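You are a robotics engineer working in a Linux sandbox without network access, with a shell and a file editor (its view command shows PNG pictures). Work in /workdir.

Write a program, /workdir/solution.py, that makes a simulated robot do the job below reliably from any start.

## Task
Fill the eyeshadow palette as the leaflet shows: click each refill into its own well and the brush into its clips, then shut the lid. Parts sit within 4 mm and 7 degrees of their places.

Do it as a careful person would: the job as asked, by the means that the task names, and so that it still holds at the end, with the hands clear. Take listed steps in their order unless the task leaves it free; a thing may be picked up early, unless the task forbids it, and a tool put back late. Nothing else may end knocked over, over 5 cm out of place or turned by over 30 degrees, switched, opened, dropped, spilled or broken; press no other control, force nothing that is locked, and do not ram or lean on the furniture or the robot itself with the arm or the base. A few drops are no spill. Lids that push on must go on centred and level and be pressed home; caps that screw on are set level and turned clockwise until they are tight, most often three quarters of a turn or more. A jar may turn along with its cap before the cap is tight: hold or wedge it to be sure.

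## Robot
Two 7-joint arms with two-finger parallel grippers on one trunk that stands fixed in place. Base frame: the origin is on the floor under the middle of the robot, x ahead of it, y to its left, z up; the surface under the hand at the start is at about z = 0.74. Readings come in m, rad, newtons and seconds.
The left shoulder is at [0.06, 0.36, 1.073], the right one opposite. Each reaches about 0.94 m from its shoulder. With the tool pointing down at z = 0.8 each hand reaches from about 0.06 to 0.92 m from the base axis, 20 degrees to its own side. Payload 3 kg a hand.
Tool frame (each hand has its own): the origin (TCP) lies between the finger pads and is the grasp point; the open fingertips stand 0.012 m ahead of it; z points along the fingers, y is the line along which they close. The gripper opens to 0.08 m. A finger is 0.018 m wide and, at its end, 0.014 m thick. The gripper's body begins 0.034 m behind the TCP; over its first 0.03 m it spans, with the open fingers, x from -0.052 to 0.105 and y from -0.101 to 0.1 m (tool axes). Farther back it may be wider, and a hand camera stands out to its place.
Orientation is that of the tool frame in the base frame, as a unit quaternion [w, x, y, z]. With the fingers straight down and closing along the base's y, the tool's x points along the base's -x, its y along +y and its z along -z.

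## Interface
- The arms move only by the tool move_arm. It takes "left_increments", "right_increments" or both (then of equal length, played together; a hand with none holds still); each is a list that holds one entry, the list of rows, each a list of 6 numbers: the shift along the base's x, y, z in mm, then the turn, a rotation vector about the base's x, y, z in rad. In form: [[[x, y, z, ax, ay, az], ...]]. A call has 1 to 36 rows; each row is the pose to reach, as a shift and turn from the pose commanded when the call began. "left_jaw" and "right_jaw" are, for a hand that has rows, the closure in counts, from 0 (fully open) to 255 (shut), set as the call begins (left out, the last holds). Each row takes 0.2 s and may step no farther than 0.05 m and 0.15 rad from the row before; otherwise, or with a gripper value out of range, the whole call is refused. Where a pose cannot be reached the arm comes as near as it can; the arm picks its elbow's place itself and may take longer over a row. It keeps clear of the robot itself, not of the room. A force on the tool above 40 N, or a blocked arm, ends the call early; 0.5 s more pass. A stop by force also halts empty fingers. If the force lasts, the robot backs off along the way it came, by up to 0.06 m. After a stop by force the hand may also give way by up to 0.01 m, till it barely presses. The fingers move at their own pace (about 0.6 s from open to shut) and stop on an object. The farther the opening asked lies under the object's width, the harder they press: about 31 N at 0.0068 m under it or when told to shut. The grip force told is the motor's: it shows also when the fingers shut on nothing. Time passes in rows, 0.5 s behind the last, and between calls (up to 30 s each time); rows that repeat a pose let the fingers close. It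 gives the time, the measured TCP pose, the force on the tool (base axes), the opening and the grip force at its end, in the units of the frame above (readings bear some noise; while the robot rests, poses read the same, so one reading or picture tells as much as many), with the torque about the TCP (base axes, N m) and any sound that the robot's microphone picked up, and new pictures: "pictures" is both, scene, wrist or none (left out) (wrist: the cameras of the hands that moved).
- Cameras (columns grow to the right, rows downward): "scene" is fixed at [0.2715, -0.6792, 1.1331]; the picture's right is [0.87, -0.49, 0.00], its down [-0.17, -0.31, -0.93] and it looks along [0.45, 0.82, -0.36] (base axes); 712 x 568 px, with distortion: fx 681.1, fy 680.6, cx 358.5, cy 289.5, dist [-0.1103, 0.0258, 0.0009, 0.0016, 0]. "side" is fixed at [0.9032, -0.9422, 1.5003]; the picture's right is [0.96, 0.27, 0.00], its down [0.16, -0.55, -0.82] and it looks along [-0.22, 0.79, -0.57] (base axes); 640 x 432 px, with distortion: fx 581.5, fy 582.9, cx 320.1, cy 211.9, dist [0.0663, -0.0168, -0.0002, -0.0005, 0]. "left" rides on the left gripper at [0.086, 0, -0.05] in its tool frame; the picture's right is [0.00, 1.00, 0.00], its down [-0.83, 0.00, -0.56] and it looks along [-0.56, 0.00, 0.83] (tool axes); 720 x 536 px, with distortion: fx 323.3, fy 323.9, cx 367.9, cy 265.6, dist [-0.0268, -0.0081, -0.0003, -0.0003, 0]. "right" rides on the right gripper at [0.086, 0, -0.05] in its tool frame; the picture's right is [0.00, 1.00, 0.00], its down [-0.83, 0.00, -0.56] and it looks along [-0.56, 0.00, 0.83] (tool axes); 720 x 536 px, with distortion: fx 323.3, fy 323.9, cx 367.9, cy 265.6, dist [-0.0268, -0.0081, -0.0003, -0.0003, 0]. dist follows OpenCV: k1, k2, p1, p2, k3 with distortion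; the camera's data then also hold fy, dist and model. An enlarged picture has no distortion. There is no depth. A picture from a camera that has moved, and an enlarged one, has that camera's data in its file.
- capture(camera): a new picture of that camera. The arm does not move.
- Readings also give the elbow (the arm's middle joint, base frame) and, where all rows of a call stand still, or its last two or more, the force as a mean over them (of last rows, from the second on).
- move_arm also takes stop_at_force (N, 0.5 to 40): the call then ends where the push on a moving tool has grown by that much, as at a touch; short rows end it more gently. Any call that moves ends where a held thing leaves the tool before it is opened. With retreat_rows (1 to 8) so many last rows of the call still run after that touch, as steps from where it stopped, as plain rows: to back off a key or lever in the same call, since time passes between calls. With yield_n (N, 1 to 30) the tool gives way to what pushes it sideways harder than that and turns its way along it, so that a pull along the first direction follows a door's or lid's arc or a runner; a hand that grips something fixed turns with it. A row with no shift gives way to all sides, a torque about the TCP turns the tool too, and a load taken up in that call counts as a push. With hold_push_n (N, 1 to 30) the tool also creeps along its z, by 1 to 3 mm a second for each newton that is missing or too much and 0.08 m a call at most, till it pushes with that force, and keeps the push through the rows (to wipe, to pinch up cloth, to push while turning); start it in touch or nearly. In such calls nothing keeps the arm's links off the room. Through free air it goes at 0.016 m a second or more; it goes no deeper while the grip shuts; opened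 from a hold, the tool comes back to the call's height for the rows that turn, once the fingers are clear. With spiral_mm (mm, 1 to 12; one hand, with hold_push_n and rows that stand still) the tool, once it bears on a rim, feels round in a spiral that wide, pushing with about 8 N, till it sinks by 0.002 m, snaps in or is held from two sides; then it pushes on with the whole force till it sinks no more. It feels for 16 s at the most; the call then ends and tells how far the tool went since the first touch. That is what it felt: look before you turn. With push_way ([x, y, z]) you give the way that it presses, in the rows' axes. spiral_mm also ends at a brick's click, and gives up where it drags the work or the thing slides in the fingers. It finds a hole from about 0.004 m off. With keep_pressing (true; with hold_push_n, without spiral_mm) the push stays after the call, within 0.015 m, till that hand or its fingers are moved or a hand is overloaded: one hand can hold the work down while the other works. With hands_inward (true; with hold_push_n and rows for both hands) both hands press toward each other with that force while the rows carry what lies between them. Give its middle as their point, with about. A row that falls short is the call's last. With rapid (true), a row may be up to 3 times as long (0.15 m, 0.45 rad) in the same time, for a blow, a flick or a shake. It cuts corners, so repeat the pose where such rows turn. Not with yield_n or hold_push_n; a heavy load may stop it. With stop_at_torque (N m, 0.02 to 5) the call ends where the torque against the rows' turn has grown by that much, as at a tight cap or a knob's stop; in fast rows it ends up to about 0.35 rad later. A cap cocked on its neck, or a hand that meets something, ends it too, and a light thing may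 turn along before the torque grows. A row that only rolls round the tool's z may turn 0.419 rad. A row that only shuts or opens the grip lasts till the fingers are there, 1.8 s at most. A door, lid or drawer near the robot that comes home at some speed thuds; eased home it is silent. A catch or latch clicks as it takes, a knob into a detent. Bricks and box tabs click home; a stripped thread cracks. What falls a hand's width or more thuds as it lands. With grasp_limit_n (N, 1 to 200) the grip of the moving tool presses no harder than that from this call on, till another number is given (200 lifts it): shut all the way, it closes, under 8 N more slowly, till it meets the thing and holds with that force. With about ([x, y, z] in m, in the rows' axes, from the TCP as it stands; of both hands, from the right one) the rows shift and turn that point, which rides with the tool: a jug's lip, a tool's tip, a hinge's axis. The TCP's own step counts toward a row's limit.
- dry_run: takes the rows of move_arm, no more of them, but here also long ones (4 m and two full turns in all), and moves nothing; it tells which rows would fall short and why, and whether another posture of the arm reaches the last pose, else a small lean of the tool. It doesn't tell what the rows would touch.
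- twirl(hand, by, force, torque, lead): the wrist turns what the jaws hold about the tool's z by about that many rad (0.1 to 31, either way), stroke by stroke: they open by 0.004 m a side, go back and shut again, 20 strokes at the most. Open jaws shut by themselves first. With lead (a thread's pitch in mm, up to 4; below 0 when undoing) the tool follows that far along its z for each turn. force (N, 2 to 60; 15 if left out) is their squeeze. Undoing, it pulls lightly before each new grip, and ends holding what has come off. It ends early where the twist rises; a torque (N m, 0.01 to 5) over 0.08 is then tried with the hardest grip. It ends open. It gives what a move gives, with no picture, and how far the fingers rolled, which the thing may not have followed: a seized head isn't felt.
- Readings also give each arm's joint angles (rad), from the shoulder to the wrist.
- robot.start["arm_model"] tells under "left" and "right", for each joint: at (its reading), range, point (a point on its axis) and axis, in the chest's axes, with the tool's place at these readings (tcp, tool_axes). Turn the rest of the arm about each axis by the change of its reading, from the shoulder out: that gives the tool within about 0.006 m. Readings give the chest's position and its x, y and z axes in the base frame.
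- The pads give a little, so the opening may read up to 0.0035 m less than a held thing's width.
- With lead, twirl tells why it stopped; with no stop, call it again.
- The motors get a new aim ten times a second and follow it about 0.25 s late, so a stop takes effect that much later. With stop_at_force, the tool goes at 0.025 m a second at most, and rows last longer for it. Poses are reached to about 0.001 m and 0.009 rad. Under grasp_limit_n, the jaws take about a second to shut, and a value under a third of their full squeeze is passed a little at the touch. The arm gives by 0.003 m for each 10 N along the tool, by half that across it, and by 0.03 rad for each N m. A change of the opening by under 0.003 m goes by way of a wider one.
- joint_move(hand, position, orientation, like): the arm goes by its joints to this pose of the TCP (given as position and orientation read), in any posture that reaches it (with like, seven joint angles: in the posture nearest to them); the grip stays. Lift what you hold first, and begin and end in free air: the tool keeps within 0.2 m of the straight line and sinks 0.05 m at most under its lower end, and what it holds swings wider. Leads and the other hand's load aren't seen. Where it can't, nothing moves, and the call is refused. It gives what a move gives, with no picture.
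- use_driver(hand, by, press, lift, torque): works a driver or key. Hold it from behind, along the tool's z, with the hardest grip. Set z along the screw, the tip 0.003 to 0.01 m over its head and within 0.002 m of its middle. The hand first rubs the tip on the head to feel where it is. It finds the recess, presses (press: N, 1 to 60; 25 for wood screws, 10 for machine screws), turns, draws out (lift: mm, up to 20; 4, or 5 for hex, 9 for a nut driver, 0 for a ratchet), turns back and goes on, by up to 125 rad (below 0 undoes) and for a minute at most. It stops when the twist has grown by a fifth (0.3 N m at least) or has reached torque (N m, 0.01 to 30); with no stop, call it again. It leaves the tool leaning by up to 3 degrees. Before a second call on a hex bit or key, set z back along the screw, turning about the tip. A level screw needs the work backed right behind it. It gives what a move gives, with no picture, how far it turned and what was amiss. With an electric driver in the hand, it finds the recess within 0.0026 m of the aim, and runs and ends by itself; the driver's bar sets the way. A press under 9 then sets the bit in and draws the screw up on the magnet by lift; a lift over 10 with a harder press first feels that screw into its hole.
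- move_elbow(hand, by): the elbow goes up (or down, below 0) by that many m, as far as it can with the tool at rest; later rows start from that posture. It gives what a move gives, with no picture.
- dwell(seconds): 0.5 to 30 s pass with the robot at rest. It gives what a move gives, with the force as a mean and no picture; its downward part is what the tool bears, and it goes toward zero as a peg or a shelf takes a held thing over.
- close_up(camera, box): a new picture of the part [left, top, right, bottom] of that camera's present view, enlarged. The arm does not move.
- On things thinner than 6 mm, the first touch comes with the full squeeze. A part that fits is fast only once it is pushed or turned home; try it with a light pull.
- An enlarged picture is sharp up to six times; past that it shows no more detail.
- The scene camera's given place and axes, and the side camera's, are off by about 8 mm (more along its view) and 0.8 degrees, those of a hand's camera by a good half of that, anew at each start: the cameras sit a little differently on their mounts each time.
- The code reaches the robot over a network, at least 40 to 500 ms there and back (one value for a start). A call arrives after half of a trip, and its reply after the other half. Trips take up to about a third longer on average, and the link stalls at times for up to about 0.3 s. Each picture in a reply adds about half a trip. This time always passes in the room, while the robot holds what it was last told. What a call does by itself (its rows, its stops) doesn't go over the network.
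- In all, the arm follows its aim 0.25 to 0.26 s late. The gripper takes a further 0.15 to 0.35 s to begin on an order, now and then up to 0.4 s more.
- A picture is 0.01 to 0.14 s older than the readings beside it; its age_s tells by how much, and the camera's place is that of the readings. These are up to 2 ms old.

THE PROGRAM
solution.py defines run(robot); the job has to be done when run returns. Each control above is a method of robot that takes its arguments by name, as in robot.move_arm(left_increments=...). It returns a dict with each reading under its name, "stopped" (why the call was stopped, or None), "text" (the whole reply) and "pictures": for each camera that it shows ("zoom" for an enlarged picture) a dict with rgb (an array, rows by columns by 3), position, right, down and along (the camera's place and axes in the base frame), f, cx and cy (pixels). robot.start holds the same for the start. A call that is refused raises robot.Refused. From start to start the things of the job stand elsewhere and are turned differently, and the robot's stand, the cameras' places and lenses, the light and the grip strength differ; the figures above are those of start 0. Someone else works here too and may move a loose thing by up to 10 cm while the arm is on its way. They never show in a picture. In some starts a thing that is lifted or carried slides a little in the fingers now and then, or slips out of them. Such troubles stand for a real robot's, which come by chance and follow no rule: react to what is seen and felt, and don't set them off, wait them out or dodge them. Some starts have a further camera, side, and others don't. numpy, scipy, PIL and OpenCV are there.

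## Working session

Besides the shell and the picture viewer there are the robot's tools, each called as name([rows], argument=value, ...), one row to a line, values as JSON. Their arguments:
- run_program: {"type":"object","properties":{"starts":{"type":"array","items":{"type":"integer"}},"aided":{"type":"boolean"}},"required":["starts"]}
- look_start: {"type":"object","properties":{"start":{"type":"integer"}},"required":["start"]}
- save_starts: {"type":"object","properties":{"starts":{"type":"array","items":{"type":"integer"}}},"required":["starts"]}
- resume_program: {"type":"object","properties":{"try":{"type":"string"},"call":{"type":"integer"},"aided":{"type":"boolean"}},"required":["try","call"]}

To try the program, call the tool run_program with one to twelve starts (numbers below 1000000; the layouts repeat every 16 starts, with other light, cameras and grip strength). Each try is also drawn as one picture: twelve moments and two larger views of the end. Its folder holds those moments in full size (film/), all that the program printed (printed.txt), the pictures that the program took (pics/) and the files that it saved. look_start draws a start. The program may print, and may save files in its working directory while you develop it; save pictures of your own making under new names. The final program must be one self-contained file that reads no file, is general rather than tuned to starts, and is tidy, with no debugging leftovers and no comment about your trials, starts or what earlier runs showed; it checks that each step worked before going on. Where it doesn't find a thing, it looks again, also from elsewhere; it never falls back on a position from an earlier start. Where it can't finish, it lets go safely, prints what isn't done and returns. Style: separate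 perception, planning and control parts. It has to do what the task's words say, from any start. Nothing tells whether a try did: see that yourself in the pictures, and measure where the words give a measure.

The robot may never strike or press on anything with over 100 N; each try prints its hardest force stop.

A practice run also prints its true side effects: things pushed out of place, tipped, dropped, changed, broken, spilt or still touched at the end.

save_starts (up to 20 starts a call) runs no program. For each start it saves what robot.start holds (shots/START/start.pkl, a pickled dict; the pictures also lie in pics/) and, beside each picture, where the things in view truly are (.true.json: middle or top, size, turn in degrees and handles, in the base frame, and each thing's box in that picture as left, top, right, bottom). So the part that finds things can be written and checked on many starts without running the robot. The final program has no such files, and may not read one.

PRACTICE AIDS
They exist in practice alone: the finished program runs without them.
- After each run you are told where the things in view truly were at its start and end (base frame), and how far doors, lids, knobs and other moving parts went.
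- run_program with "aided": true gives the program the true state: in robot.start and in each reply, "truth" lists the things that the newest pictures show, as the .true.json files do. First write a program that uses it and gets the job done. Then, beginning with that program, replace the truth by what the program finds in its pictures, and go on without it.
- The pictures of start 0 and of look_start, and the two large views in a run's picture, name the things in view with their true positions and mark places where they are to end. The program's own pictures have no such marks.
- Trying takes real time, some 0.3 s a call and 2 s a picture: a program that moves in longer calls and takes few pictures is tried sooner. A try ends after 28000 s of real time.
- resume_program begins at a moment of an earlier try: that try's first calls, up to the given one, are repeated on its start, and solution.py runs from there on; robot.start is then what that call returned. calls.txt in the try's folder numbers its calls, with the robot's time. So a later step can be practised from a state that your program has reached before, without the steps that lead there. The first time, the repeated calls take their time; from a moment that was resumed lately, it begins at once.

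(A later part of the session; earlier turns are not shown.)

```bash
cd /workdir && cat src/2_planning.py
```

```text
# ======================================================================================
# Planning.  A stance is x, y, z of the TCP, the tool's lean from upright (a level rotation
# vector) and its yaw, which counts whole turns as the wrist does.  A grip is the pose of
# a part in the tool's frame.
# ======================================================================================

HANDS = ("left", "right")
SHOULDERS = {"left": np.array([0.06, 0.36, 1.073]), "right": np.array([0.06, -0.36, 1.073])}
UPPER_ARM, FOREARM, FOREARM_CRANK, LONGEST_STRETCH = 0.3266, 0.3928, 0.2116, 0.708
WRIST_OFFSET, HAND_LENGTH = 0.088, 0.207
ROLL_MIDDLE, ROLL_PLAY = {"left": -np.pi / 4, "right": np.pi / 4}, 2.7
MOST_TWIST, LEAST_BEND = 2.5, 0.27          # of the forearm about its length, and of the hand from the forearm
DOWNWARD = np.diag([-1.0, 1.0, -1.0, 1.0])
MARGINS = np.array([0.8] * 2 + [2] * 2 + [5] * len(HAND_BOXES) + [10]) * MM   # tips, shanks, hand, forearm
AMPLE, WIDEST = 12 * MM, 80 * MM
BACK_OFF = 34 * MM

Posture = namedtuple("Posture", "wrist to_elbow twist bend roll")
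Option = namedtuple("Option", "cost hand grip stance opening")
Transfer = namedtuple("Transfer", "pick attitudes")     # how the part is laid down; None if it goes to its seat
Shove = namedtuple("Shove", "cost hand stance way from_above")
Stroke = namedtuple("Stroke", "cost hand entry stances")


class World:
    """What is known of the things on the table."""

    def __init__(self):
        self.table, self.wall = TABLE_HEIGHT, NEAREST_WALL
        self.case = self.leaflet = None
        self.lid_angles = [LID_OPEN]        # more than one while it is not known how far the lid has gone
        self.boards = []
        self.loose = {}
        self.seated = []

    def with_lid(self, *angles):
        other = copy.copy(self)
        other.lid_angles = angles
        return other

    def seat(self, name):
        return self.case @ seat_of(name)

    def tall_things(self, without=None):
        boxes = [] if self.leaflet is None else leaflet_boxes(self.leaflet)
        if self.case is None or without == LID:
            return boxes
        return boxes + [lid_box(lid_frame(self.case, angle)) for angle in self.lid_angles]

    def low_things(self, without=None):
        parts = {**self.loose, **{name: self.seat(name) for name in self.seated}}
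        return (self.boards + ([] if self.case is None else case_boxes(self.case))
                + [Box(pose, part_box(name).half) for name, pose in parts.items() if name != without])

    def things(self, without=None):
        return self.tall_things(without) + self.low_things(without)

    def obstacles(self, without=None):
        """The things and the room: the table, the wall on its left, the wall and the shelf behind it."""
        corner = shift(0.8 if self.leaflet is None else self.leaflet[0, 3], self.wall, self.table)
        spans = [((-700, 400), (-1500, 0), (-100, 0)), ((-1100, 400), (0, 100), (0, 1000)),
                 ((210, 400), (-1500, 0), (0, 1000)), ((30, 400), (-1500, 0), (600, 1000))]
        return self.things(without) + [box(*span, corner) for span in spans]


# ---- stances, reach and clearance ----------------------------------------------------

def tools_at(stances):
    stances = np.atleast_2d(stances)
    lean = Rotation.from_rotvec(np.c_[stances[:, 3:5], np.zeros(len(stances))])
    tools = np.tile(np.eye(4), (len(stances), 1, 1))
    tools[:, :3, :3] = (lean * Rotation.from_rotvec(np.outer(stances[:, 5], UP))).as_matrix()
    tools[:, :3, 3] = stances[:, :3]
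    return tools @ DOWNWARD


def bearing(hand, points):
    away = np.asarray(points)[..., :2] - SHOULDERS[hand][:2]
    return np.arctan2(away[..., 1], away[..., 0])


def postures(hand, tools):
    """How the arm stands at these poses of the tool, with its elbow in the upright plane: the wrist's
    place from the shoulder, the direction from there to the elbow, and the last three joint angles."""
    fingers = tools[:, :3, 2]
    flange = tools[:, :3, 3] - HAND_LENGTH * fingers - SHOULDERS[hand]
    outward = unit(flange * [1, 1, 0])
    for _ in range(5):
        wrist = flange - WRIST_OFFSET * outward
        stretch, ahead = length(wrist), unit(wrist * [1, 1, 0])
        at_wrist = np.arccos(np.clip((stretch ** 2 + FOREARM ** 2 - UPPER_ARM ** 2) / (2 * stretch * FOREARM), -1, 1))
        slope = (np.arcsin(wrist[:, 2] / stretch) - at_wrist)[:, None]
        forearm = np.cos(slope - FOREARM_CRANK) * ahead + np.sin(slope - FOREARM_CRANK) * UP
        outward, before = unit(forearm - fingers * dot(forearm, fingers)[:, None]), outward
    settled = length(outward - before) < 0.2
    roll = np.arctan2(-dot(outward, tools[:, :3, 1]), -dot(outward, tools[:, :3, 0]))
    return Posture(wrist, -np.cos(slope) * ahead - np.sin(slope) * UP,
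                   np.arccos(np.clip(dot(unit(np.cross(forearm, fingers)), np.cross(UP, ahead)), -1, 1)),
                   np.arccos(np.clip(dot(forearm, fingers), -1, 1)) * settled,
                   ROLL_MIDDLE[hand] + wrapped(roll - ROLL_MIDDLE[hand]))


def stances_of(hand, tools, roll=None):
    """The stances for poses of the tool; the roll of the wrist, if it is known, settles the whole turns."""
    tools = np.reshape(tools, (-1, 4, 4))
    lean = unit(np.cross(UP, -tools[:, :3, 2])) * np.arccos(np.clip(-tools[:, 2, 2:3], -1, 1))
    ahead = Rotation.from_rotvec(-lean).apply(-tools[:, :3, 0])
    about = bearing(hand, tools[:, :3, 3]) + (postures(hand, tools).roll if roll is None else roll)
    return np.c_[tools[:, :3, 3], lean[:, :2], about + wrapped(np.arctan2(ahead[:, 1], ahead[:, 0]) - about)]


def backed(stances, distance=BACK_OFF):
    """The stances drawn back, half along the fingers and half upward."""
    away = unit(UP - tools_at(stances)[:, :3, 2]) * distance
    return np.reshape(np.atleast_2d(stances) + np.c_[away, 0 * away], np.shape(stances))


def arm_at(hand, tools):
    """How much the arm has to spare (m) at these poses of the tool, and the poses of its forearm."""
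    wrist, to_elbow, twisted, bend, roll = postures(hand, tools)
    spare = np.min([LONGEST_STRETCH - length(wrist), 0.1 * (ROLL_PLAY - np.abs(roll - ROLL_MIDDLE[hand])),
                    0.1 * (MOST_TWIST - twisted), 0.15 * (bend - LEAST_BEND)], 0)
    across = unit(np.cross(UP, wrist))
    forearms = np.tile(np.eye(4), (len(tools), 1, 1))
    forearms[:, :3] = np.stack([to_elbow, across, np.cross(to_elbow, across),
                                SHOULDERS[hand] + wrist + 0.15 * to_elbow], 2)
    return spare, forearms


def gaps(poses, halves, obstacles):
    """For boxes at poses[i, j] with halves[j], the gap to the nearest obstacle, up to twice AMPLE."""
    result = np.full(poses.shape[:2], 2 * AMPLE)
    extents = (np.abs(poses[..., :3, :3]) @ halves[..., None])[..., 0] + 2 * AMPLE
    for pose, half in obstacles:
        near = (np.abs(poses[..., :3, 3] - pose[:3, 3]) < extents + np.abs(pose[:3, :3]) @ half).all(-1)
        if near.any():
            found = separation(poses[near], halves[near.nonzero()[1]], pose[None].repeat(near.sum(), 0), half[None])
            result[near] = np.minimum(result[near], found)
    return result


def slack(hand, stances, opening, obstacles, held=None):
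    """How much room (m) is left beyond the margins at each stance, and how much reach."""
    tools = tools_at(stances)
    spare, forearms = arm_at(hand, tools)
    boxes = finger_boxes(opening) + HAND_BOXES
    poses, halves = [tools @ b.pose for b in boxes] + [forearms], [b.half for b in boxes] + [(0.2, 0.1, 0.055)]
    margins = MARGINS
    if held is not None:
        poses, halves, margins = poses + [tools @ held.pose], halves + [held.half], np.r_[margins, 2 * MM]
    room = np.full(len(tools), -1.0)
    if (spare >= 0).any():
        room[spare >= 0] = (gaps(np.stack(poses, 1)[spare >= 0], np.array(halves), obstacles) - margins).min(1)
    return room, spare


def strain(room, spare):
    """The cost of being close to an obstacle or to the end of the arm's reach."""
    cost = 0.25 * np.clip(1 - room / 0.003, 0, 1) + 0.3 * np.clip(1 - spare / 0.025, 0, 1)
    return np.where((room >= 0) & (spare >= 0), cost, np.inf)


def cheapest_first(plans):
    return sorted((plan for plan in plans if np.isfinite(plan.cost)), key=lambda plan: plan.cost)


def approach_strain(hand, stances, opening, obstacles):
    """strain at the stances, or infinity where the hand can't come to them from BACK_OFF."""
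    cost = strain(*slack(hand, stances, opening, obstacles))
    for distance in (BACK_OFF, BACK_OFF / 2):
        free = np.isfinite(cost)
        if free.any():
            cost[free] += 0.3 * strain(*slack(hand, backed(stances[free], distance), opening, obstacles))
    return cost


# ---- paths ---------------------------------------------------------------------------

def effort(a, b):
    return length(b[..., :3] - a[..., :3]) + 0.1 * length(b[..., 3:] - a[..., 3:])


def densified(stances, step=0.008):
    pieces = [np.linspace(a, b, int(effort(a, b) / step) + 2) for a, b in zip(stances, stances[1:])]
    return np.concatenate(pieces)


def detours(hand, start, goal):
    """Lists of stances that may lead from one stance to another."""
    def raised(stance, height, pull=0.0):
        inward = unit((SHOULDERS[hand] - stance[:3]) * [1, 1, 0]) * pull
        return np.r_[stance[:2] + inward[:2], max(stance[2], height), stance[3:]]

    yield [start, goal]
    low = max(start[2], goal[2])
    for height in {low, low + 0.015, max(low, 0.85), max(low, 0.9), max(low, 0.96), max(low, 1.08)}:
        for pull_start, pull_goal in itertools.product((0, 0.06, 0.14), repeat=2):
            yield [start, raised(start, height, pull_start), raised(goal, height, pull_goal), goal]
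        over_start, over_goal = raised(start, height), raised(goal, height)
        yield [start, over_start, np.r_[over_goal[:5], start[5]], over_goal, goal]
        yield [start, over_start, np.r_[over_start[:5], goal[5]], over_goal, goal]
    for angle in np.arange(8) * np.pi / 4:
        way = np.array([np.cos(angle), np.sin(angle), 0, 0, 0, 0])
        aside = start + 0.025 * way
        for height in (low, max(low, 0.9)):
            yield [start, aside, raised(aside, height), raised(goal, height), goal]
        for distance, turned in itertools.product((0.08, 0.16, 0.25), (0, 1)):
            via = np.r_[goal[:2], low + 0.004, start[3:] + turned * (goal - start)[3:]] + distance * way
            if via[0] > 0.38:
                yield [start, raised(start, low), via, goal]
                yield [start, raised(start, low), via, np.r_[via[:3], goal[3:]], goal]


def plan_path(hand, start, goal, opening, obstacles, held=None):
    """A free path as a list of stances; a part is carried as low as it can be.  None if there is none."""
    def cost(path):
        path = np.array(path)
        return effort(path[:-1], path[1:]).sum() + 0.01 * len(path) + (held is not None) * 4 * path[:, 2].max()

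    ends = np.array([start, goal])
    room_at_ends, spare_at_ends = slack(hand, ends, opening, obstacles, held)
    for path in sorted(detours(hand, start, goal), key=cost):
        stances = densified(path)
        room, spare = slack(hand, stances, opening, obstacles, held)
        from_ends = effort(stances[:, None], ends)
        if ((room >= np.minimum(0.6 * AMPLE, (room_at_ends - MM + 0.12 * from_ends).min(1))).all()
                and (spare >= np.minimum(0, (spare_at_ends - MM + 0.05 * from_ends).min(1))).all()):
            return [b for a, b in zip(path, path[1:]) if effort(a, b) > 1e-6]
    return None


# ---- looking -------------------------------------------------------------------------

EYE = np.array([0.086, 0, -0.05])


def viewing_stance(hand, point, distance, swing, pitch, roll=0.0, aside=0.0):
    """The stance from which the hand's camera has a point in view, ahead of the fingers."""
    axes = turn(z=bearing(hand, point) + swing) @ turn(y=pitch) @ turn(x=roll) @ DOWNWARD
    sight = unit(np.array([-0.56, aside, 0.83])) * distance
    return stances_of(hand, shift(*point) @ axes @ shift(*-(EYE + sight)))[0]


def eyes_at(stances):
    return (tools_at(stances) @ np.r_[EYE, 1])[:, :3]


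def plan_calibration(world, hand):
    """Stances that show the case from sides as different as the arm allows."""
    chosen = []
    for swing, pitch, roll, aside in ((0, -0.4, 0, 0), (1.1, 0.1, 0.3, 0.35), (0.5, 0.45, 0, 0),
                                      (-0.5, 0.4, -0.25, 0.3), (-1.1, 0, -0.3, -0.35), (-0.2, -0.15, 0.35, -0.4)):
        stances = np.array([viewing_stance(hand, origin(world.case), distance, swing * share, pitch * share - outward,
                                           roll * share, aside)
                            for share in (1, 0.6) for outward in (0, 0.2, 0.4) for distance in (0.2, 0.24, 0.29, 0.34)])
        room, spare = slack(hand, stances, 0.08, grown(world.obstacles(), 0.02))
        chosen += list(stances[(room >= 0) & (spare >= 0) & (stances[:, 2] > world.table + 0.09)][:1])
    return chosen


def plan_look(world, point, stances_now, busy, other_eye=None):
    """The hand and stance for a close, slanting look at a point; from another side than other_eye, if given."""
    best = (np.inf, None, None)
    settings = np.array(list(itertools.product((0.17, 0.22, 0.3), np.arange(-3, 3.1, 0.5), (0.15, -0.1, -0.35))))
    for hand in stances_now:
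        stances = np.array([viewing_stance(hand, point, *setting) for setting in settings])
        room, spare = slack(hand, stances, 0.08, grown(world.obstacles(), 0.015))
        eyes = eyes_at(stances)
        cost = (strain(room, spare) + 3 * settings[:, 0] + np.abs(settings[:, 2] + 0.1) + 0.4 * (hand != busy)
                + 0.6 * effort(stances, stances_now[hand]))
        around = point + CORNERS * [0.02, 0.02, 0]
        cost += [2 * blocked(eye, around, world.tall_things()).mean() for eye in eyes]
        if other_eye is not None:
            cost += 4 * np.clip(0.7 - angle_between(eyes - point, other_eye - point), 0, 1)
        if cost.min() < best[0]:
            best = cost.min(), hand, stances[cost.argmin()]
    return best[1:]


# ---- picking and placing -------------------------------------------------------------

UPRIGHT = [(np.eye(4), 0)]
FROM_SIDE = UPRIGHT + [(turn(y=tilt * DEG), 0.4) for tilt in (-10, 10)]
FROM_BACK = [(turn(y=np.pi / 2) @ attitude, cost) for attitude, cost in FROM_SIDE] + [(turn(x=np.pi), 5)]


def grip_at(name, pitch, depth, offset=0, askew=0.0):
    """The grip that reaches so many mm under a refill's top or the brush's axis, so far from its middle."""
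    tip = (0 if name == BRUSH else REFILL_HALF[2]) - (depth - 7.5 * abs(np.sin(pitch))) * MM
    return inverse(level(offset * MM, 0, tip, askew) @ turn(y=pitch) @ DOWNWARD @ shift(z=-FINGERTIP))


def grips_for(name):
    """The grips to try on a part, each with a cost: upright, deep and central ones are best."""
    depths, offsets = ((4, 3, 2), (0, -11, 11, -23, 23)) if name == BRUSH else ((9, 7, 5.5, 4.2), (0,))
< truncated lines 298-349 >
...d, name, hand, poses, grips, **yaw):
    openings = [(width_of(name) + 10 * MM, 0), (width_of(name) + 5 * MM, 0.2)]
    return options(world, name, hand, poses, grips, openings, **yaw)


def seat_options(world, name, hand, grips, drops=(0, 1, 2, 3.5), **yaw):
    """Ways to let a part go over its seat: as low as the fingers can come beside its neighbours."""
    lowest = 4.5 * MM if name == BRUSH else WELL_DEPTH + 0.3 * MM
    poses = [(shift(z=lowest + drop * MM) @ world.seat(name), 0.1 * drop) for drop in drops]
    return options(world, name, hand, poses, [(grip, 0) for grip in grips], [(width_of(name) + 5 * MM, 0)], **yaw)


def free_spots(world, name):
    """Places on the bare table where a part can be laid down, and taken up again for its seat."""
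    room = part_box(name).half[0] + 0.025
    places = np.array([[shift(x, y, world.table)] for x in np.arange(0.42, 0.72, 0.03) for y in np.arange(-0.36, 0.4, 0.03)])
    tall = world.with_lid(LID_OPEN, *world.lid_angles).tall_things()
    free = np.minimum(gaps(places, np.array([[room, room, 0.05]]), world.low_things(name)),
                      gaps(places, np.array([[0.1, 0.1, 0.25]]), tall)) > 0
    return places[free]


def resting(name, spot, attitude):
    """The pose of a part so turned, with its lowest point just above a spot."""
    return shift(z=np.abs(attitude[2, :3]) @ part_box(name).half + 0.5 * MM) @ spot @ attitude


def rest_options(world, name, hand, grips, attitudes, near):
    """For each grip, a way to lay a part down on the table in one of the attitudes, not far from a stance."""
    def detour(spot):
        farthest = max(length((origin(spot) - shoulder)[:2]) for shoulder in SHOULDERS.values())
        return length(origin(spot) - near[:3]) + length(origin(spot) - origin(world.case)) + 4 * max(farthest - 0.74, 0)

    spots = sorted(free_spots(world, name), key=detour)
    poses = [(resting(name, spot @ turn(z=yaw), attitude), cost + detour(spot))
             for spot in spots[:3] + spots[6:30:8] for yaw in np.arange(0, 360, 30) * DEG for attitude, cost in attitudes]
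    if not poses:
        return [Option(np.inf, hand, grip, near, WIDEST) for grip in grips]
    return options(world, name, hand, poses, [(grip, 0) for grip in grips], [(width_of(name) + 8 * MM, 0)], near)


def rated_picks(world, name, hand, grips, tried, near=None):
    """Ways to take a part up where it lies; those that were tried before cost more."""
    picks = pick_options(world, name, hand, [(world.loose[name], 0)], grips, near=near)
    return [pick._replace(cost=pick.cost + 0.6 * sum(hand == old.hand and effort(old.stance, pick.stance) < 0.02
                                                     for old in tried)) for pick in picks]


def plan_relay(world, name, tried):
    """The pick after which a part can be laid down in the open, a quarter turn nearer to upright if it
    has fallen over.  None if there is none."""
    facing = 1 if name == BRUSH else world.loose[name][2, 2]
    if facing > 0.6:
        grips, attitudes = grips_for(name) + (end_grips() if name == BRUSH else []), UPRIGHT
    elif facing > -0.6:
        grips, attitudes = corner_grips(name), FROM_SIDE
    else:
        plain = [(grip_at(name, 0, depth), 1.6 / depth) for depth in (9, 4.2)]
        grips, attitudes = [(grip @ turn(x=np.pi), cost) for grip, cost in corner_grips(name) + plain], FROM_BACK
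    best = np.inf, None
    for hand in HANDS:
        picks = cheapest_first(rated_picks(world, name, hand, grips, tried))[:4 if facing > 0.6 else None]
        if picks:
            places = rest_options(world, name, hand, [pick.grip for pick in picks], attitudes, picks[0].stance)
            for pick, place in zip(picks, places):
                if pick.cost + place.cost < best[0]:
                    best = pick.cost + place.cost, Transfer(pick, attitudes)
    return best[1]


def plan_transfer(world, name, busy, tried):
    """The next pick of a loose part: for its seat if one grip serves both ends well, otherwise for a
    spot from which one does.  None if no hand can take it up."""
    if name != BRUSH and world.loose[name][2, 2] <= 0.6:
        return plan_relay(world, name, tried)
    grips = [(grip, cost) for grip, cost in grips_for(name) if in_sight(grip)]
    picks, places = [], []
    for hand in HANDS:
        places += seat_options(world, name, hand, [grip for grip, _ in grips])
        near = min(places[-len(grips):], key=lambda place: place.cost).stance
        picks += rated_picks(world, name, hand, grips, tried, near)
    pick_costs = np.array([pick.cost + 0.1 * (pick.hand != busy) for pick in picks])
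    place_costs = np.array([place.cost for place in places])
    direct = pick_costs + place_costs
    in_two_goes = pick_costs.min() + (place_costs + [cost for _, cost in grips] * len(HANDS)).min()
    if not np.isfinite(direct.min()):
        return plan_relay(world, name, tried)
    worth_two_goes = direct.min() > in_two_goes + 0.45 + 0.3 * len(tried)
    return worth_two_goes and plan_relay(world, name, tried) or Transfer(picks[direct.argmin()], None)


# ---- pressing and shoving with shut fingers ------------------------------------------

def leaning_tools(most, step):
    """Axes of the tool at all yaws and leaning all ways up to an angle, with a cost for each."""
    leans = [lean for lean in itertools.product(np.arange(-most, most + 1, step) * DEG, repeat=2)
             if np.hypot(*lean) <= (most + step / 2) * DEG]
    tools = tools_at([(0, 0, 0, *lean, yaw) for lean in leans for yaw in np.arange(0, 360, 15) * DEG])
    return tools, np.arccos(np.clip(-tools[:, 2, 2], -1, 1)) + np.abs(tools[:, 2, :2]).min(1)


def tips_on_top(name, pose, axes):
    """The poses at which the lowest part of the fingertips is just above the middle of a part's top."""
    half = part_box(name).half
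    rise = half[2] if name == BRUSH else half[np.abs(pose[2, :3]).argmax()] / np.abs(pose[2, :3]).max()
    lowest = np.c_[-np.clip(axes[:, 2, :2] / 0.03, -1, 1) * [8 * MM, 13 * MM], np.full(len(axes), FINGERTIP)]
    tools = axes.copy()
    tools[:, :3, 3] = origin(pose) + (rise + 2 * MM) * UP - (axes[:, :3, :3] @ lowest[..., None])[..., 0]
    return tools


def tips_beside_brush(pose, way, axes):
    """The poses at which the fingertips stand low behind the brush, to rake it this way."""
    corners = (CORNERS * [9, 14.5, 3] + [0, 0, 9]) * MM @ axes[:, :3, :3].transpose(0, 2, 1)
    tools = axes.copy()
    tools[:, :3, 3] = origin(pose) - np.outer(BRUSH_RADIUS + 2 * MM + (corners @ way).max(1), way)
    tools[:, 2, 3] -= 3 * MM + corners[..., 2].min(1)
    return tools


def plan_press(world, name, stances_now, busy):
    """The hand and stance with which to press on a part; None for both if there are none."""
    axes, costs = leaning_tools(32, 8)
    best = np.inf, None, None
    for hand in HANDS:
        stances = stances_of(hand, tips_on_top(name, world.loose[name], axes))
        cost = (costs + approach_strain(hand, stances, 0, world.obstacles(name)) + 0.3 * (hand != busy)
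                + 0.02 * np.abs(stances[:, 5] - stances_now[hand][5]))
        if cost.min() < best[0]:
            best = cost.min(), hand, stances[cost.argmin()]
    return best[1:]


def offset_from_seat(world, name):
    """How far a loose part lies from its seat, along the seat's axes, and how far it is turned from it."""
    miss = inverse(world.seat(name)) @ world.loose[name]
    turned = (np.arccos(min(1, abs(miss[0, 0]))) if name == BRUSH
              else max(abs(wrapped(yaw_of(miss), np.pi / 2)), angle_between(miss[:3, 2], UP)))
    return origin(miss), turned


def lies_at_seat(world, name):
    """Whether a loose part needs no more than to be slid and pressed."""
    offset, turned = offset_from_seat(world, name)
    return length(offset[:2] / ((25, 3) if name == BRUSH else (8, 8))) < MM and offset[2] < 8 * MM and turned < 15 * DEG


def slide_to_seat(world, name):
    """The change of stance that centres the brush in its clips, or slides a refill off the rim of its
    well and a little farther; None if there is no need."""
    seat, pose = world.seat(name), world.loose[name]
    offset, _ = offset_from_seat(world, name)
    if name == BRUSH:
        return np.r_[-offset[0] * seat[:3, 0], 0, 0, 0] if abs(offset[0]) > 2.5 * MM else None
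    way = (origin(seat) - origin(pose)) * [1, 1, 0]
    return np.r_[way + unit(way) * MM, 0, 0, wrapped(yaw_of(seat) - yaw_of(pose), np.pi / 2)] if offset[2] > 2.5 * MM else None


def worth_of_shove(world, name, way):
    """What it costs to take a part up after it has slid along a way; infinity if it would hit something."""
    pose = world.loose[name]
    path = np.array([shift(*way * share + 1.5 * MM * UP) @ pose for share in np.linspace(0, 1, 12)])[:, None]
    room = gaps(path, part_box(name).half[None], world.things(name))[:, 0]
    if room.min() < min(room[0], 2 * MM) - 0.5 * MM:
        return np.inf
    ends = [shift(*way * share) @ pose @ turn(z=yaw) for share, yaw in ((0.75, -0.15), (1, 0.15))]
    grips = [(grip, cost) for grip, cost in grips_for(name) if cost < 0.85]
    picks = [min(pick.cost for hand in HANDS for pick in pick_options(world, name, hand, [(end, 0)], grips)) for end in ends]
    nearer = length(origin(ends[1])[:2] - [0.5, 0]) - length(origin(pose)[:2] - [0.5, 0])
    return np.mean(np.minimum(picks, 3 + 10 * nearer)) + 3 * length(way)


def plan_shove(world, name):
    """How to bring out a part that no grip reaches: by dragging it with the fingertips on its top, or
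    by raking the brush sideways.  None if it can't be done."""
    pose, obstacles = world.loose[name], world.obstacles(name)
    if (np.abs(apply(inverse(world.case), origin(pose))[:2]) < CASE_HALF).all():
        return None
    turns = np.arange(0, 360, 90 if name == BRUSH else 20)
    best = Shove(np.inf, *[None] * 4)
    for turned in turns:
        heading = (turn(z=yaw_of(pose) + turned * DEG))[:3, 0]
        from_above = name != BRUSH or turned % 180 == 0
        axes, costs = leaning_tools(50, 10) if from_above else leaning_tools(12, 6)
        tools = tips_on_top(name, pose, axes) if from_above else tips_beside_brush(pose, heading, axes)
        ways = [(worth_of_shove(world, name, heading * distance), heading * distance) for distance in (0.04, 0.08, 0.135)]
        for hand in HANDS if min(worth for worth, _ in ways) < best.cost else ():
            stances = stances_of(hand, tools)
            cost = costs + approach_strain(hand, stances, 0, obstacles) + 0.5 * from_above
            done = 0 * heading
            for worth, way in ways:
                for step in np.linspace(done, way, 4)[1:]:
                    free = np.isfinite(cost)
                    cost[free] += 0.1 * strain(*slack(hand, stances[free] + np.r_[step, 0, 0, 0], 0, obstacles)) if free.any() else 0
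                done = way
                if cost.min() + worth < best.cost:
                    best = Shove(cost.min() + worth, hand, stances[cost.argmin()], way, from_above)
    return best if np.isfinite(best.cost) else None


# ---- the lid -------------------------------------------------------------------------

LID_RAISED, WALL_OPENING = 85 * DEG, 16 * MM


def lid_gap(tools, lids, boxes):
    """The gaps between boxes that ride on the tools and the lid at these frames."""
    lid = lid_box(np.eye(4))
    return np.min([separation(tools @ b.pose, b.half[None], lids @ lid.pose, lid.half[None]) for b in boxes], 0)


def behind_lid(lids, axes, aside):
    """The poses at which shut fingers with these axes reach over the lid's edge and just touch its
    outside.  They start deep and slide toward the edge; sliding the other way would jam the lid."""
    overhang = np.clip(lids[:, :3, 2] @ axes[:3, 2], 0, 1)
    tools = np.tile(axes @ shift(z=-FINGERTIP), (len(lids), 1, 1))
    tools[:, :3, 3] += [apply(lid, (depth - LID_LENGTH, aside, LID_THICKNESS))
                        for lid, depth in zip(lids, 14 * MM * np.sqrt(1 - overhang ** 2))]
    for step in 0.02 * 0.5 ** np.arange(9):
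        tools[:, :3, 3] -= np.sign(lid_gap(tools, lids, finger_boxes(0)))[:, None] * step * lids[:, :3, 2]
    return tools


def stroke_along(world, hand, entry, tools, lids, opening, cost):
    stances = stances_of(hand, [entry, *tools])
    room, spare = slack(hand, stances, opening, world.obstacles(LID))
    room = min(room.min(), lid_gap(tools, lids, HAND_BOXES).min() - 5 * MM)
    cost += strain(room, spare.min()) if np.abs(np.diff(stances[:, 5])).max() < 1 else np.inf
    return Stroke(cost, hand, stances[0], stances[1:])


def plan_pushes(world, start):
    """Ways to push the lid shut from behind, from an angle on."""
    lids = np.array([lid_frame(world.case, angle) for angle in np.linspace(start + 6 * DEG, 0, 45)])
    strokes = []
    for hand, quarter, lean, aside in itertools.product(HANDS, range(4), (0, 10 * DEG, 20 * DEG), (0, -0.03, 0.03)):
        way = bearing(hand, origin(world.case))
        axes = turn(lean * np.sin(way), -lean * np.cos(way)) @ turn(z=yaw_of(world.case) + quarter * np.pi / 2)
        tools = behind_lid(lids, axes @ DOWNWARD, aside)
        cost = lean + 5 * abs(aside) + 0.1 * (quarter % 2)
        strokes.append(stroke_along(world, hand, tools[0] @ shift(z=-BACK_OFF), tools, lids, 0, cost))
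    return cheapest_first(strokes)


def plan_swings(world):
    """Ways to hold the lid by a side wall, from inside, all the way from raised to open."""
    lids = np.array([lid_frame(world.case, angle) for angle in np.linspace(LID_RAISED, LID_OPEN, 16)])
    strokes = []
    for hand, side, slant, flip in itertools.product(HANDS, (-1, 1), np.array([25, 35, 45]) * DEG, (0, np.pi)):
        tip = shift(36 * MM - LID_LENGTH, side * (CASE_HALF[1] - MM), 13 * MM - 9 * MM * np.sin(slant))
        hold = tip @ turn(y=slant) @ turn(z=flip) @ shift(z=-FINGERTIP)
        entry = lids[0] @ shift(z=-0.028) @ hold
        strokes.append(stroke_along(world, hand, entry, lids @ hold, lids, WALL_OPENING, abs(slant - 40 * DEG)))
    return cheapest_first(strokes)


# ---- the choice of means -------------------------------------------------------------

def choose_means(world, name, busy, tried, used):
    """Whether to take a part as it lies, raise the lid to get at it, or shove it out first; and the
    plan for that, which is None if nothing will do.  Means that were used before cost more."""
    transfer = plan_transfer(world.with_lid(LID_OPEN), name, busy, tried)
    choices = [(transfer.pick.cost if transfer else np.inf, "take", transfer)]
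    if choices[0][0] > 1.2:
        relay = plan_relay(world.with_lid(LID_RAISED), name, tried) if plan_swings(world) else None
        shove = plan_shove(world, name)
        choices += [(relay.pick.cost + 1 if relay else np.inf, "raise the lid", relay),
                    (shove.cost + 0.4 if shove else np.inf, "shove", shove)]
    return min(choices, key=lambda choice: choice[0] + 0.3 * used.count(choice[1]))[1:]
```

```bash
cd /workdir && sed -n 295,352p src/2_planning.py; cat src/3_control.py
```

```text
def grips_for(name):
    """The grips to try on a part, each with a cost: upright, deep and central ones are best."""
    depths, offsets = ((4, 3, 2), (0, -11, 11, -23, 23)) if name == BRUSH else ((9, 7, 5.5, 4.2), (0,))
    return [(grip_at(name, pitch, depth, offset), 1.2 * abs(pitch) + 1.6 / depth + 0.02 * abs(offset))
            for pitch, depth, offset in itertools.product(np.arange(-32, 41, 8) * DEG, depths, offsets)]


def end_grips():
    """Grips that will do to lift the brush out of a corner."""
    return [(grip_at(BRUSH, pitch * DEG, 3, offset, askew * DEG), 1.3 + 0.02 * abs(pitch) + 0.03 * abs(askew))
            for pitch, offset, askew in itertools.product(range(-24, 25, 8), (-42, 42), (0, -10, 10))]


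def corner_grips(name):
    """Grips over an edge of a refill, with which it can lie flat as well as stand on its side."""
    return [(grip_at(name, pitch * DEG, depth, np.sign(pitch) * offset), 1.6 / depth + 0.03 * offset)
            for pitch, depth, offset in itertools.product((-38, -30, 38, 46), (10, 8), (4, 8, 11))]


def in_sight(grip):
    """Whether the hand's camera is high enough over a part in this grip to measure it."""
    return grip[0, 2] > -0.3


def likenesses(name):
    """The turns that leave a part as it is, each with a cost."""
    if name == BRUSH:
        return [(turn(z=flip) @ turn(x=roll * DEG), 0.02 * abs(roll)) for flip in (0, np.pi) for roll in (0, -8, 8, -16, 16)]
    return [(turn(z=k * np.pi / 2), 0) for k in range(4)]


def options(world, name, hand, poses, grips, openings, near=None, keep_yaw=False):
    """For each grip, the cheapest way for the hand to have the part at one of the poses, as an Option.
    The poses, the grips and the openings come in pairs with their costs; a yaw like that of the stance
    `near` is preferred, or even kept."""
    ends = [(pose @ like, cost + extra) for pose, cost in poses for like, extra in likenesses(name)]
    tools = np.array([pose for pose, _ in ends]) @ np.array([inverse(grip) for grip, _ in grips])[:, None]
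    stances = stances_of(hand, tools)
    base = np.add.outer([cost for _, cost in grips], [cost for _, cost in ends])
    turning = 0 if near is None else np.abs(stances[:, 5] - near[5])
    base = base + (0.5 * length(stances[:, 3:5]) + 0.02 * turning + np.where(keep_yaw & (turning > 0.6), np.inf, 0)).reshape(base.shape)
    costs = np.array([base + extra + approach_strain(hand, stances, opening, world.obstacles(name)).reshape(base.shape)
                      for opening, extra in openings])
    found = []
    for index, (grip, _) in enumerate(grips):
        wide, end = np.unravel_index(costs[:, index].argmin(), costs[:, index].shape)
        found.append(Option(costs[wide, index, end], hand, grip, stances[index * len(ends) + end], openings[wide][0]))
    return found


def width_of(name):
    return 2 * part_box(name).half[1]


def pick_options(world, name, hand, poses, grips, **yaw):
    openings = [(width_of(name) + 10 * MM, 0), (width_of(name) + 5 * MM, 0.2)]
    return options(world, name, hand, poses, grips, openings, **yaw)



# ======================================================================================
# Control.  Stances become rows of move_arm, and what comes back is checked.
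# ======================================================================================

GENTLE_GRIP, FULL_GRIP = 12, 200                                                          # N
FAST, CARRYING, SLOW, CREEPING, PRESSING = 40 * MM, 22 * MM, 6 * MM, 2 * MM, 0.5 * MM    # per row
PARKED = {"left": np.array([0.36, 0.42, 1.05, 0, 0, 0]), "right": np.array([0.36, -0.42, 1.05, 0, 0, 0])}
PARKED_JOINTS = [-0.2, -0.78, 0.0, 2.81, 0.0, 1.1, -0.2]


class Setback(Exception):
    """A step did not go as planned."""


class Link:
    """The robot, with its latest readings and the sounds that it has heard."""

    def __init__(self, robot):
        self.robot, self.readings, self.sounds = robot, robot.start, []

    def call(self, control, **arguments):
        try:
            reply = getattr(self.robot, control)(**arguments)
        except self.robot.Refused as refusal:
            raise Setback(f"the robot refused {control}: {refusal}") from None
        if "left_position" in reply:
            self.readings = reply
        self.sounds += [line for line in reply["text"].splitlines() if line.startswith("heard")]
        return reply

    def heard(self, *words):
        return any(word in sound for sound in self.sounds for word in words)


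class Arm:
    """One arm with its gripper and camera."""

    def __init__(self, link, hand):
        self.link, self.hand, self.camera = link, hand, Camera()
        self.whole_view = self.camera_in_tool = None
        self.stalls = 0             # the moves in a row that were blocked or fell short

    @property
    def tool(self):
        w, x, y, z = self.link.readings[self.hand + "_orientation"]
        return frame(self.link.readings[self.hand + "_position"], Rotation.from_quat([x, y, z, w]).as_matrix())

    @property
    def stance(self):
        return stances_of(self.hand, self.tool, self.joints[6] * (1 if self.hand == "left" else -1))[0]

    @property
    def joints(self):
        return self.link.readings[self.hand + "_joint angles"]

    @property
    def opening(self):
        return self.link.readings[self.hand + "_grip_width"]

    def holds(self, name):
        squeezing = self.link.readings[self.hand + "_gripper_force"] > 5
        return squeezing and self.opening > 0.7 * width_of(name)

    def play(self, tools, opening=None, **limits):
        """One call through these poses of the tool; tells why it was stopped, if it was."""
        now = self.tool
        rows = [[*(tool[:3, 3] - now[:3, 3]) / MM, *rotation_vector(tool[:3, :3] @ now[:3, :3].T)] for tool in tools]
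        arguments = {self.hand + "_increments": [np.array(rows).tolist()]}
        if opening is not None:
            arguments[self.hand + "_jaw"] = round(255 * float(np.clip(1 - opening / WIDEST, 0, 1)))
        arguments.update({key: limit for key, limit in limits.items() if limit is not None})
        return self.link.call("move_arm", **arguments)["stopped"]

    def move(self, goal, pace, opening=None, stop_at_force=None):
        """Straight to a stance, piece by piece; tells whether it got there without such a touch."""
        start = self.stance
        turning = length(goal[3:] - start[3:])
        rows = 1.5 * max(length(goal[:3] - start[:3]) / pace, turning / min(0.11, 8 * pace))
        pieces = int(max(rows / 30, turning / 1.1)) + 1
        times = np.linspace(0, 1, int(rows / pieces) + 3)
        for piece in range(pieces):
            stances = start + np.outer((piece + 3 * times ** 2 - 2 * times ** 3) / pieces, goal - start)
            stopped = self.play(tools_at(stances[1:]), opening, stop_at_force=stop_at_force)
            if stopped and "blocked" not in stopped:
                if stop_at_force:
                    return False
                raise Setback(f"the {self.hand} arm was stopped: {stopped}")
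            if pace > SLOW:
                self.keep_elbow_up()
            if not stopped and 5 * MM < effort(self.stance, stances[-1]) < 30 * MM:
                self.play(tools_at(np.linspace(self.stance, stances[-1], 5)[1:]))
            if stopped or effort(self.stance, stances[-1]) > 8 * MM:
                self.stalls += 1
                self.play(tools_at(np.linspace(self.stance, stances[0], 2 + len(stances))[1:]))
                raise Setback(f"the {self.hand} arm " + ("was blocked" if stopped else "fell short"))
        self.stalls = 0
        return True

    def keep_elbow_up(self):
        """Brings the elbow back into the upright plane that the plans assume, once it has drifted out."""
        near_wall = self.link.readings[self.hand + "_elbow"][1] > NEAREST_WALL - 0.15
        if abs(np.sin(self.joints[1]) * np.sin(self.joints[2])) > (0.15 if near_wall else 0.3):
            self.link.call("move_elbow", hand=self.hand, by=0.3)

    def unwind(self):
        """Goes by its joints to the parked stance, in a plain posture; a low hand first rises as far as it can."""
        if self.stance[2] < 0.95:
            self.play([shift(z=height) @ self.tool for height in np.linspace(0.02, 0.18, 12)])
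        self.link.call("joint_move", hand=self.hand, position=PARKED[self.hand][:3].tolist(),
                       orientation=[0.0, 0.0, 1.0, 0.0], like=PARKED_JOINTS)
        self.stalls = 0

    def set_fingers(self, opening, **limits):
        self.play([self.tool] * 2, opening, **limits)

    def press(self, direction, travel, force):
        """Creeps along a direction until it meets this force; tells whether it did."""
        steps = np.arange(1, min(int(travel / PRESSING), 36) + 1) * PRESSING
        return bool(self.play([shift(*direction * step) @ self.tool for step in steps], stop_at_force=force))

    def drag(self, change):
        """Sets the fingertips lightly on what is under them and changes the stance by so much, piece by
        piece; it ends early where they slip off."""
        self.press(-UP, 0.008, 2)
        height = self.stance[2]
        pieces = int(length(change[:3]) / (25 * MM)) + 1
        for _ in range(pieces):
            stances = self.stance + np.outer(np.r_[0, np.linspace(0, 1, 9)] / pieces, change)
            self.play(tools_at(stances), hold_push_n=3, push_way=[0, 0, -1])
            if self.stance[2] < height - 3 * MM:
                break

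    def view_of(self, picture, allowance):
        boxes = grown(finger_boxes(self.opening) + HAND_BOXES[:1], allowance)
        return View(picture, self.camera, placed(self.tool, boxes))

    def look(self):
        self.whole_view = self.view_of(self.link.call("capture", camera=self.hand)["pictures"][self.hand], 5 * MM)
        self.camera_in_tool = inverse(self.tool) @ self.whole_view.told
        return self.whole_view

    def look_at(self, point, radius):
        """An enlarged picture of what lies within a radius of a point."""
        if self.whole_view is None:
            self.look()
        seen = apply(inverse(self.tool @ self.camera_in_tool @ self.camera.mount), point)
        size = np.array(self.whole_view.raw.shape[1::-1])
        half = size / 2 * np.clip(2 * radius * self.whole_view.lens[0, 0] / max(seen[2], 0.02) / size[1], 1 / 6, 0.95)
        middle = np.clip(self.whole_view.pixels(seen), half, size - half)
        part = [int(value) for value in (*(middle - half), *(middle + half))]
        return self.view_of(self.link.call("close_up", camera=self.hand, box=part)["pictures"]["zoom"], MM)
```

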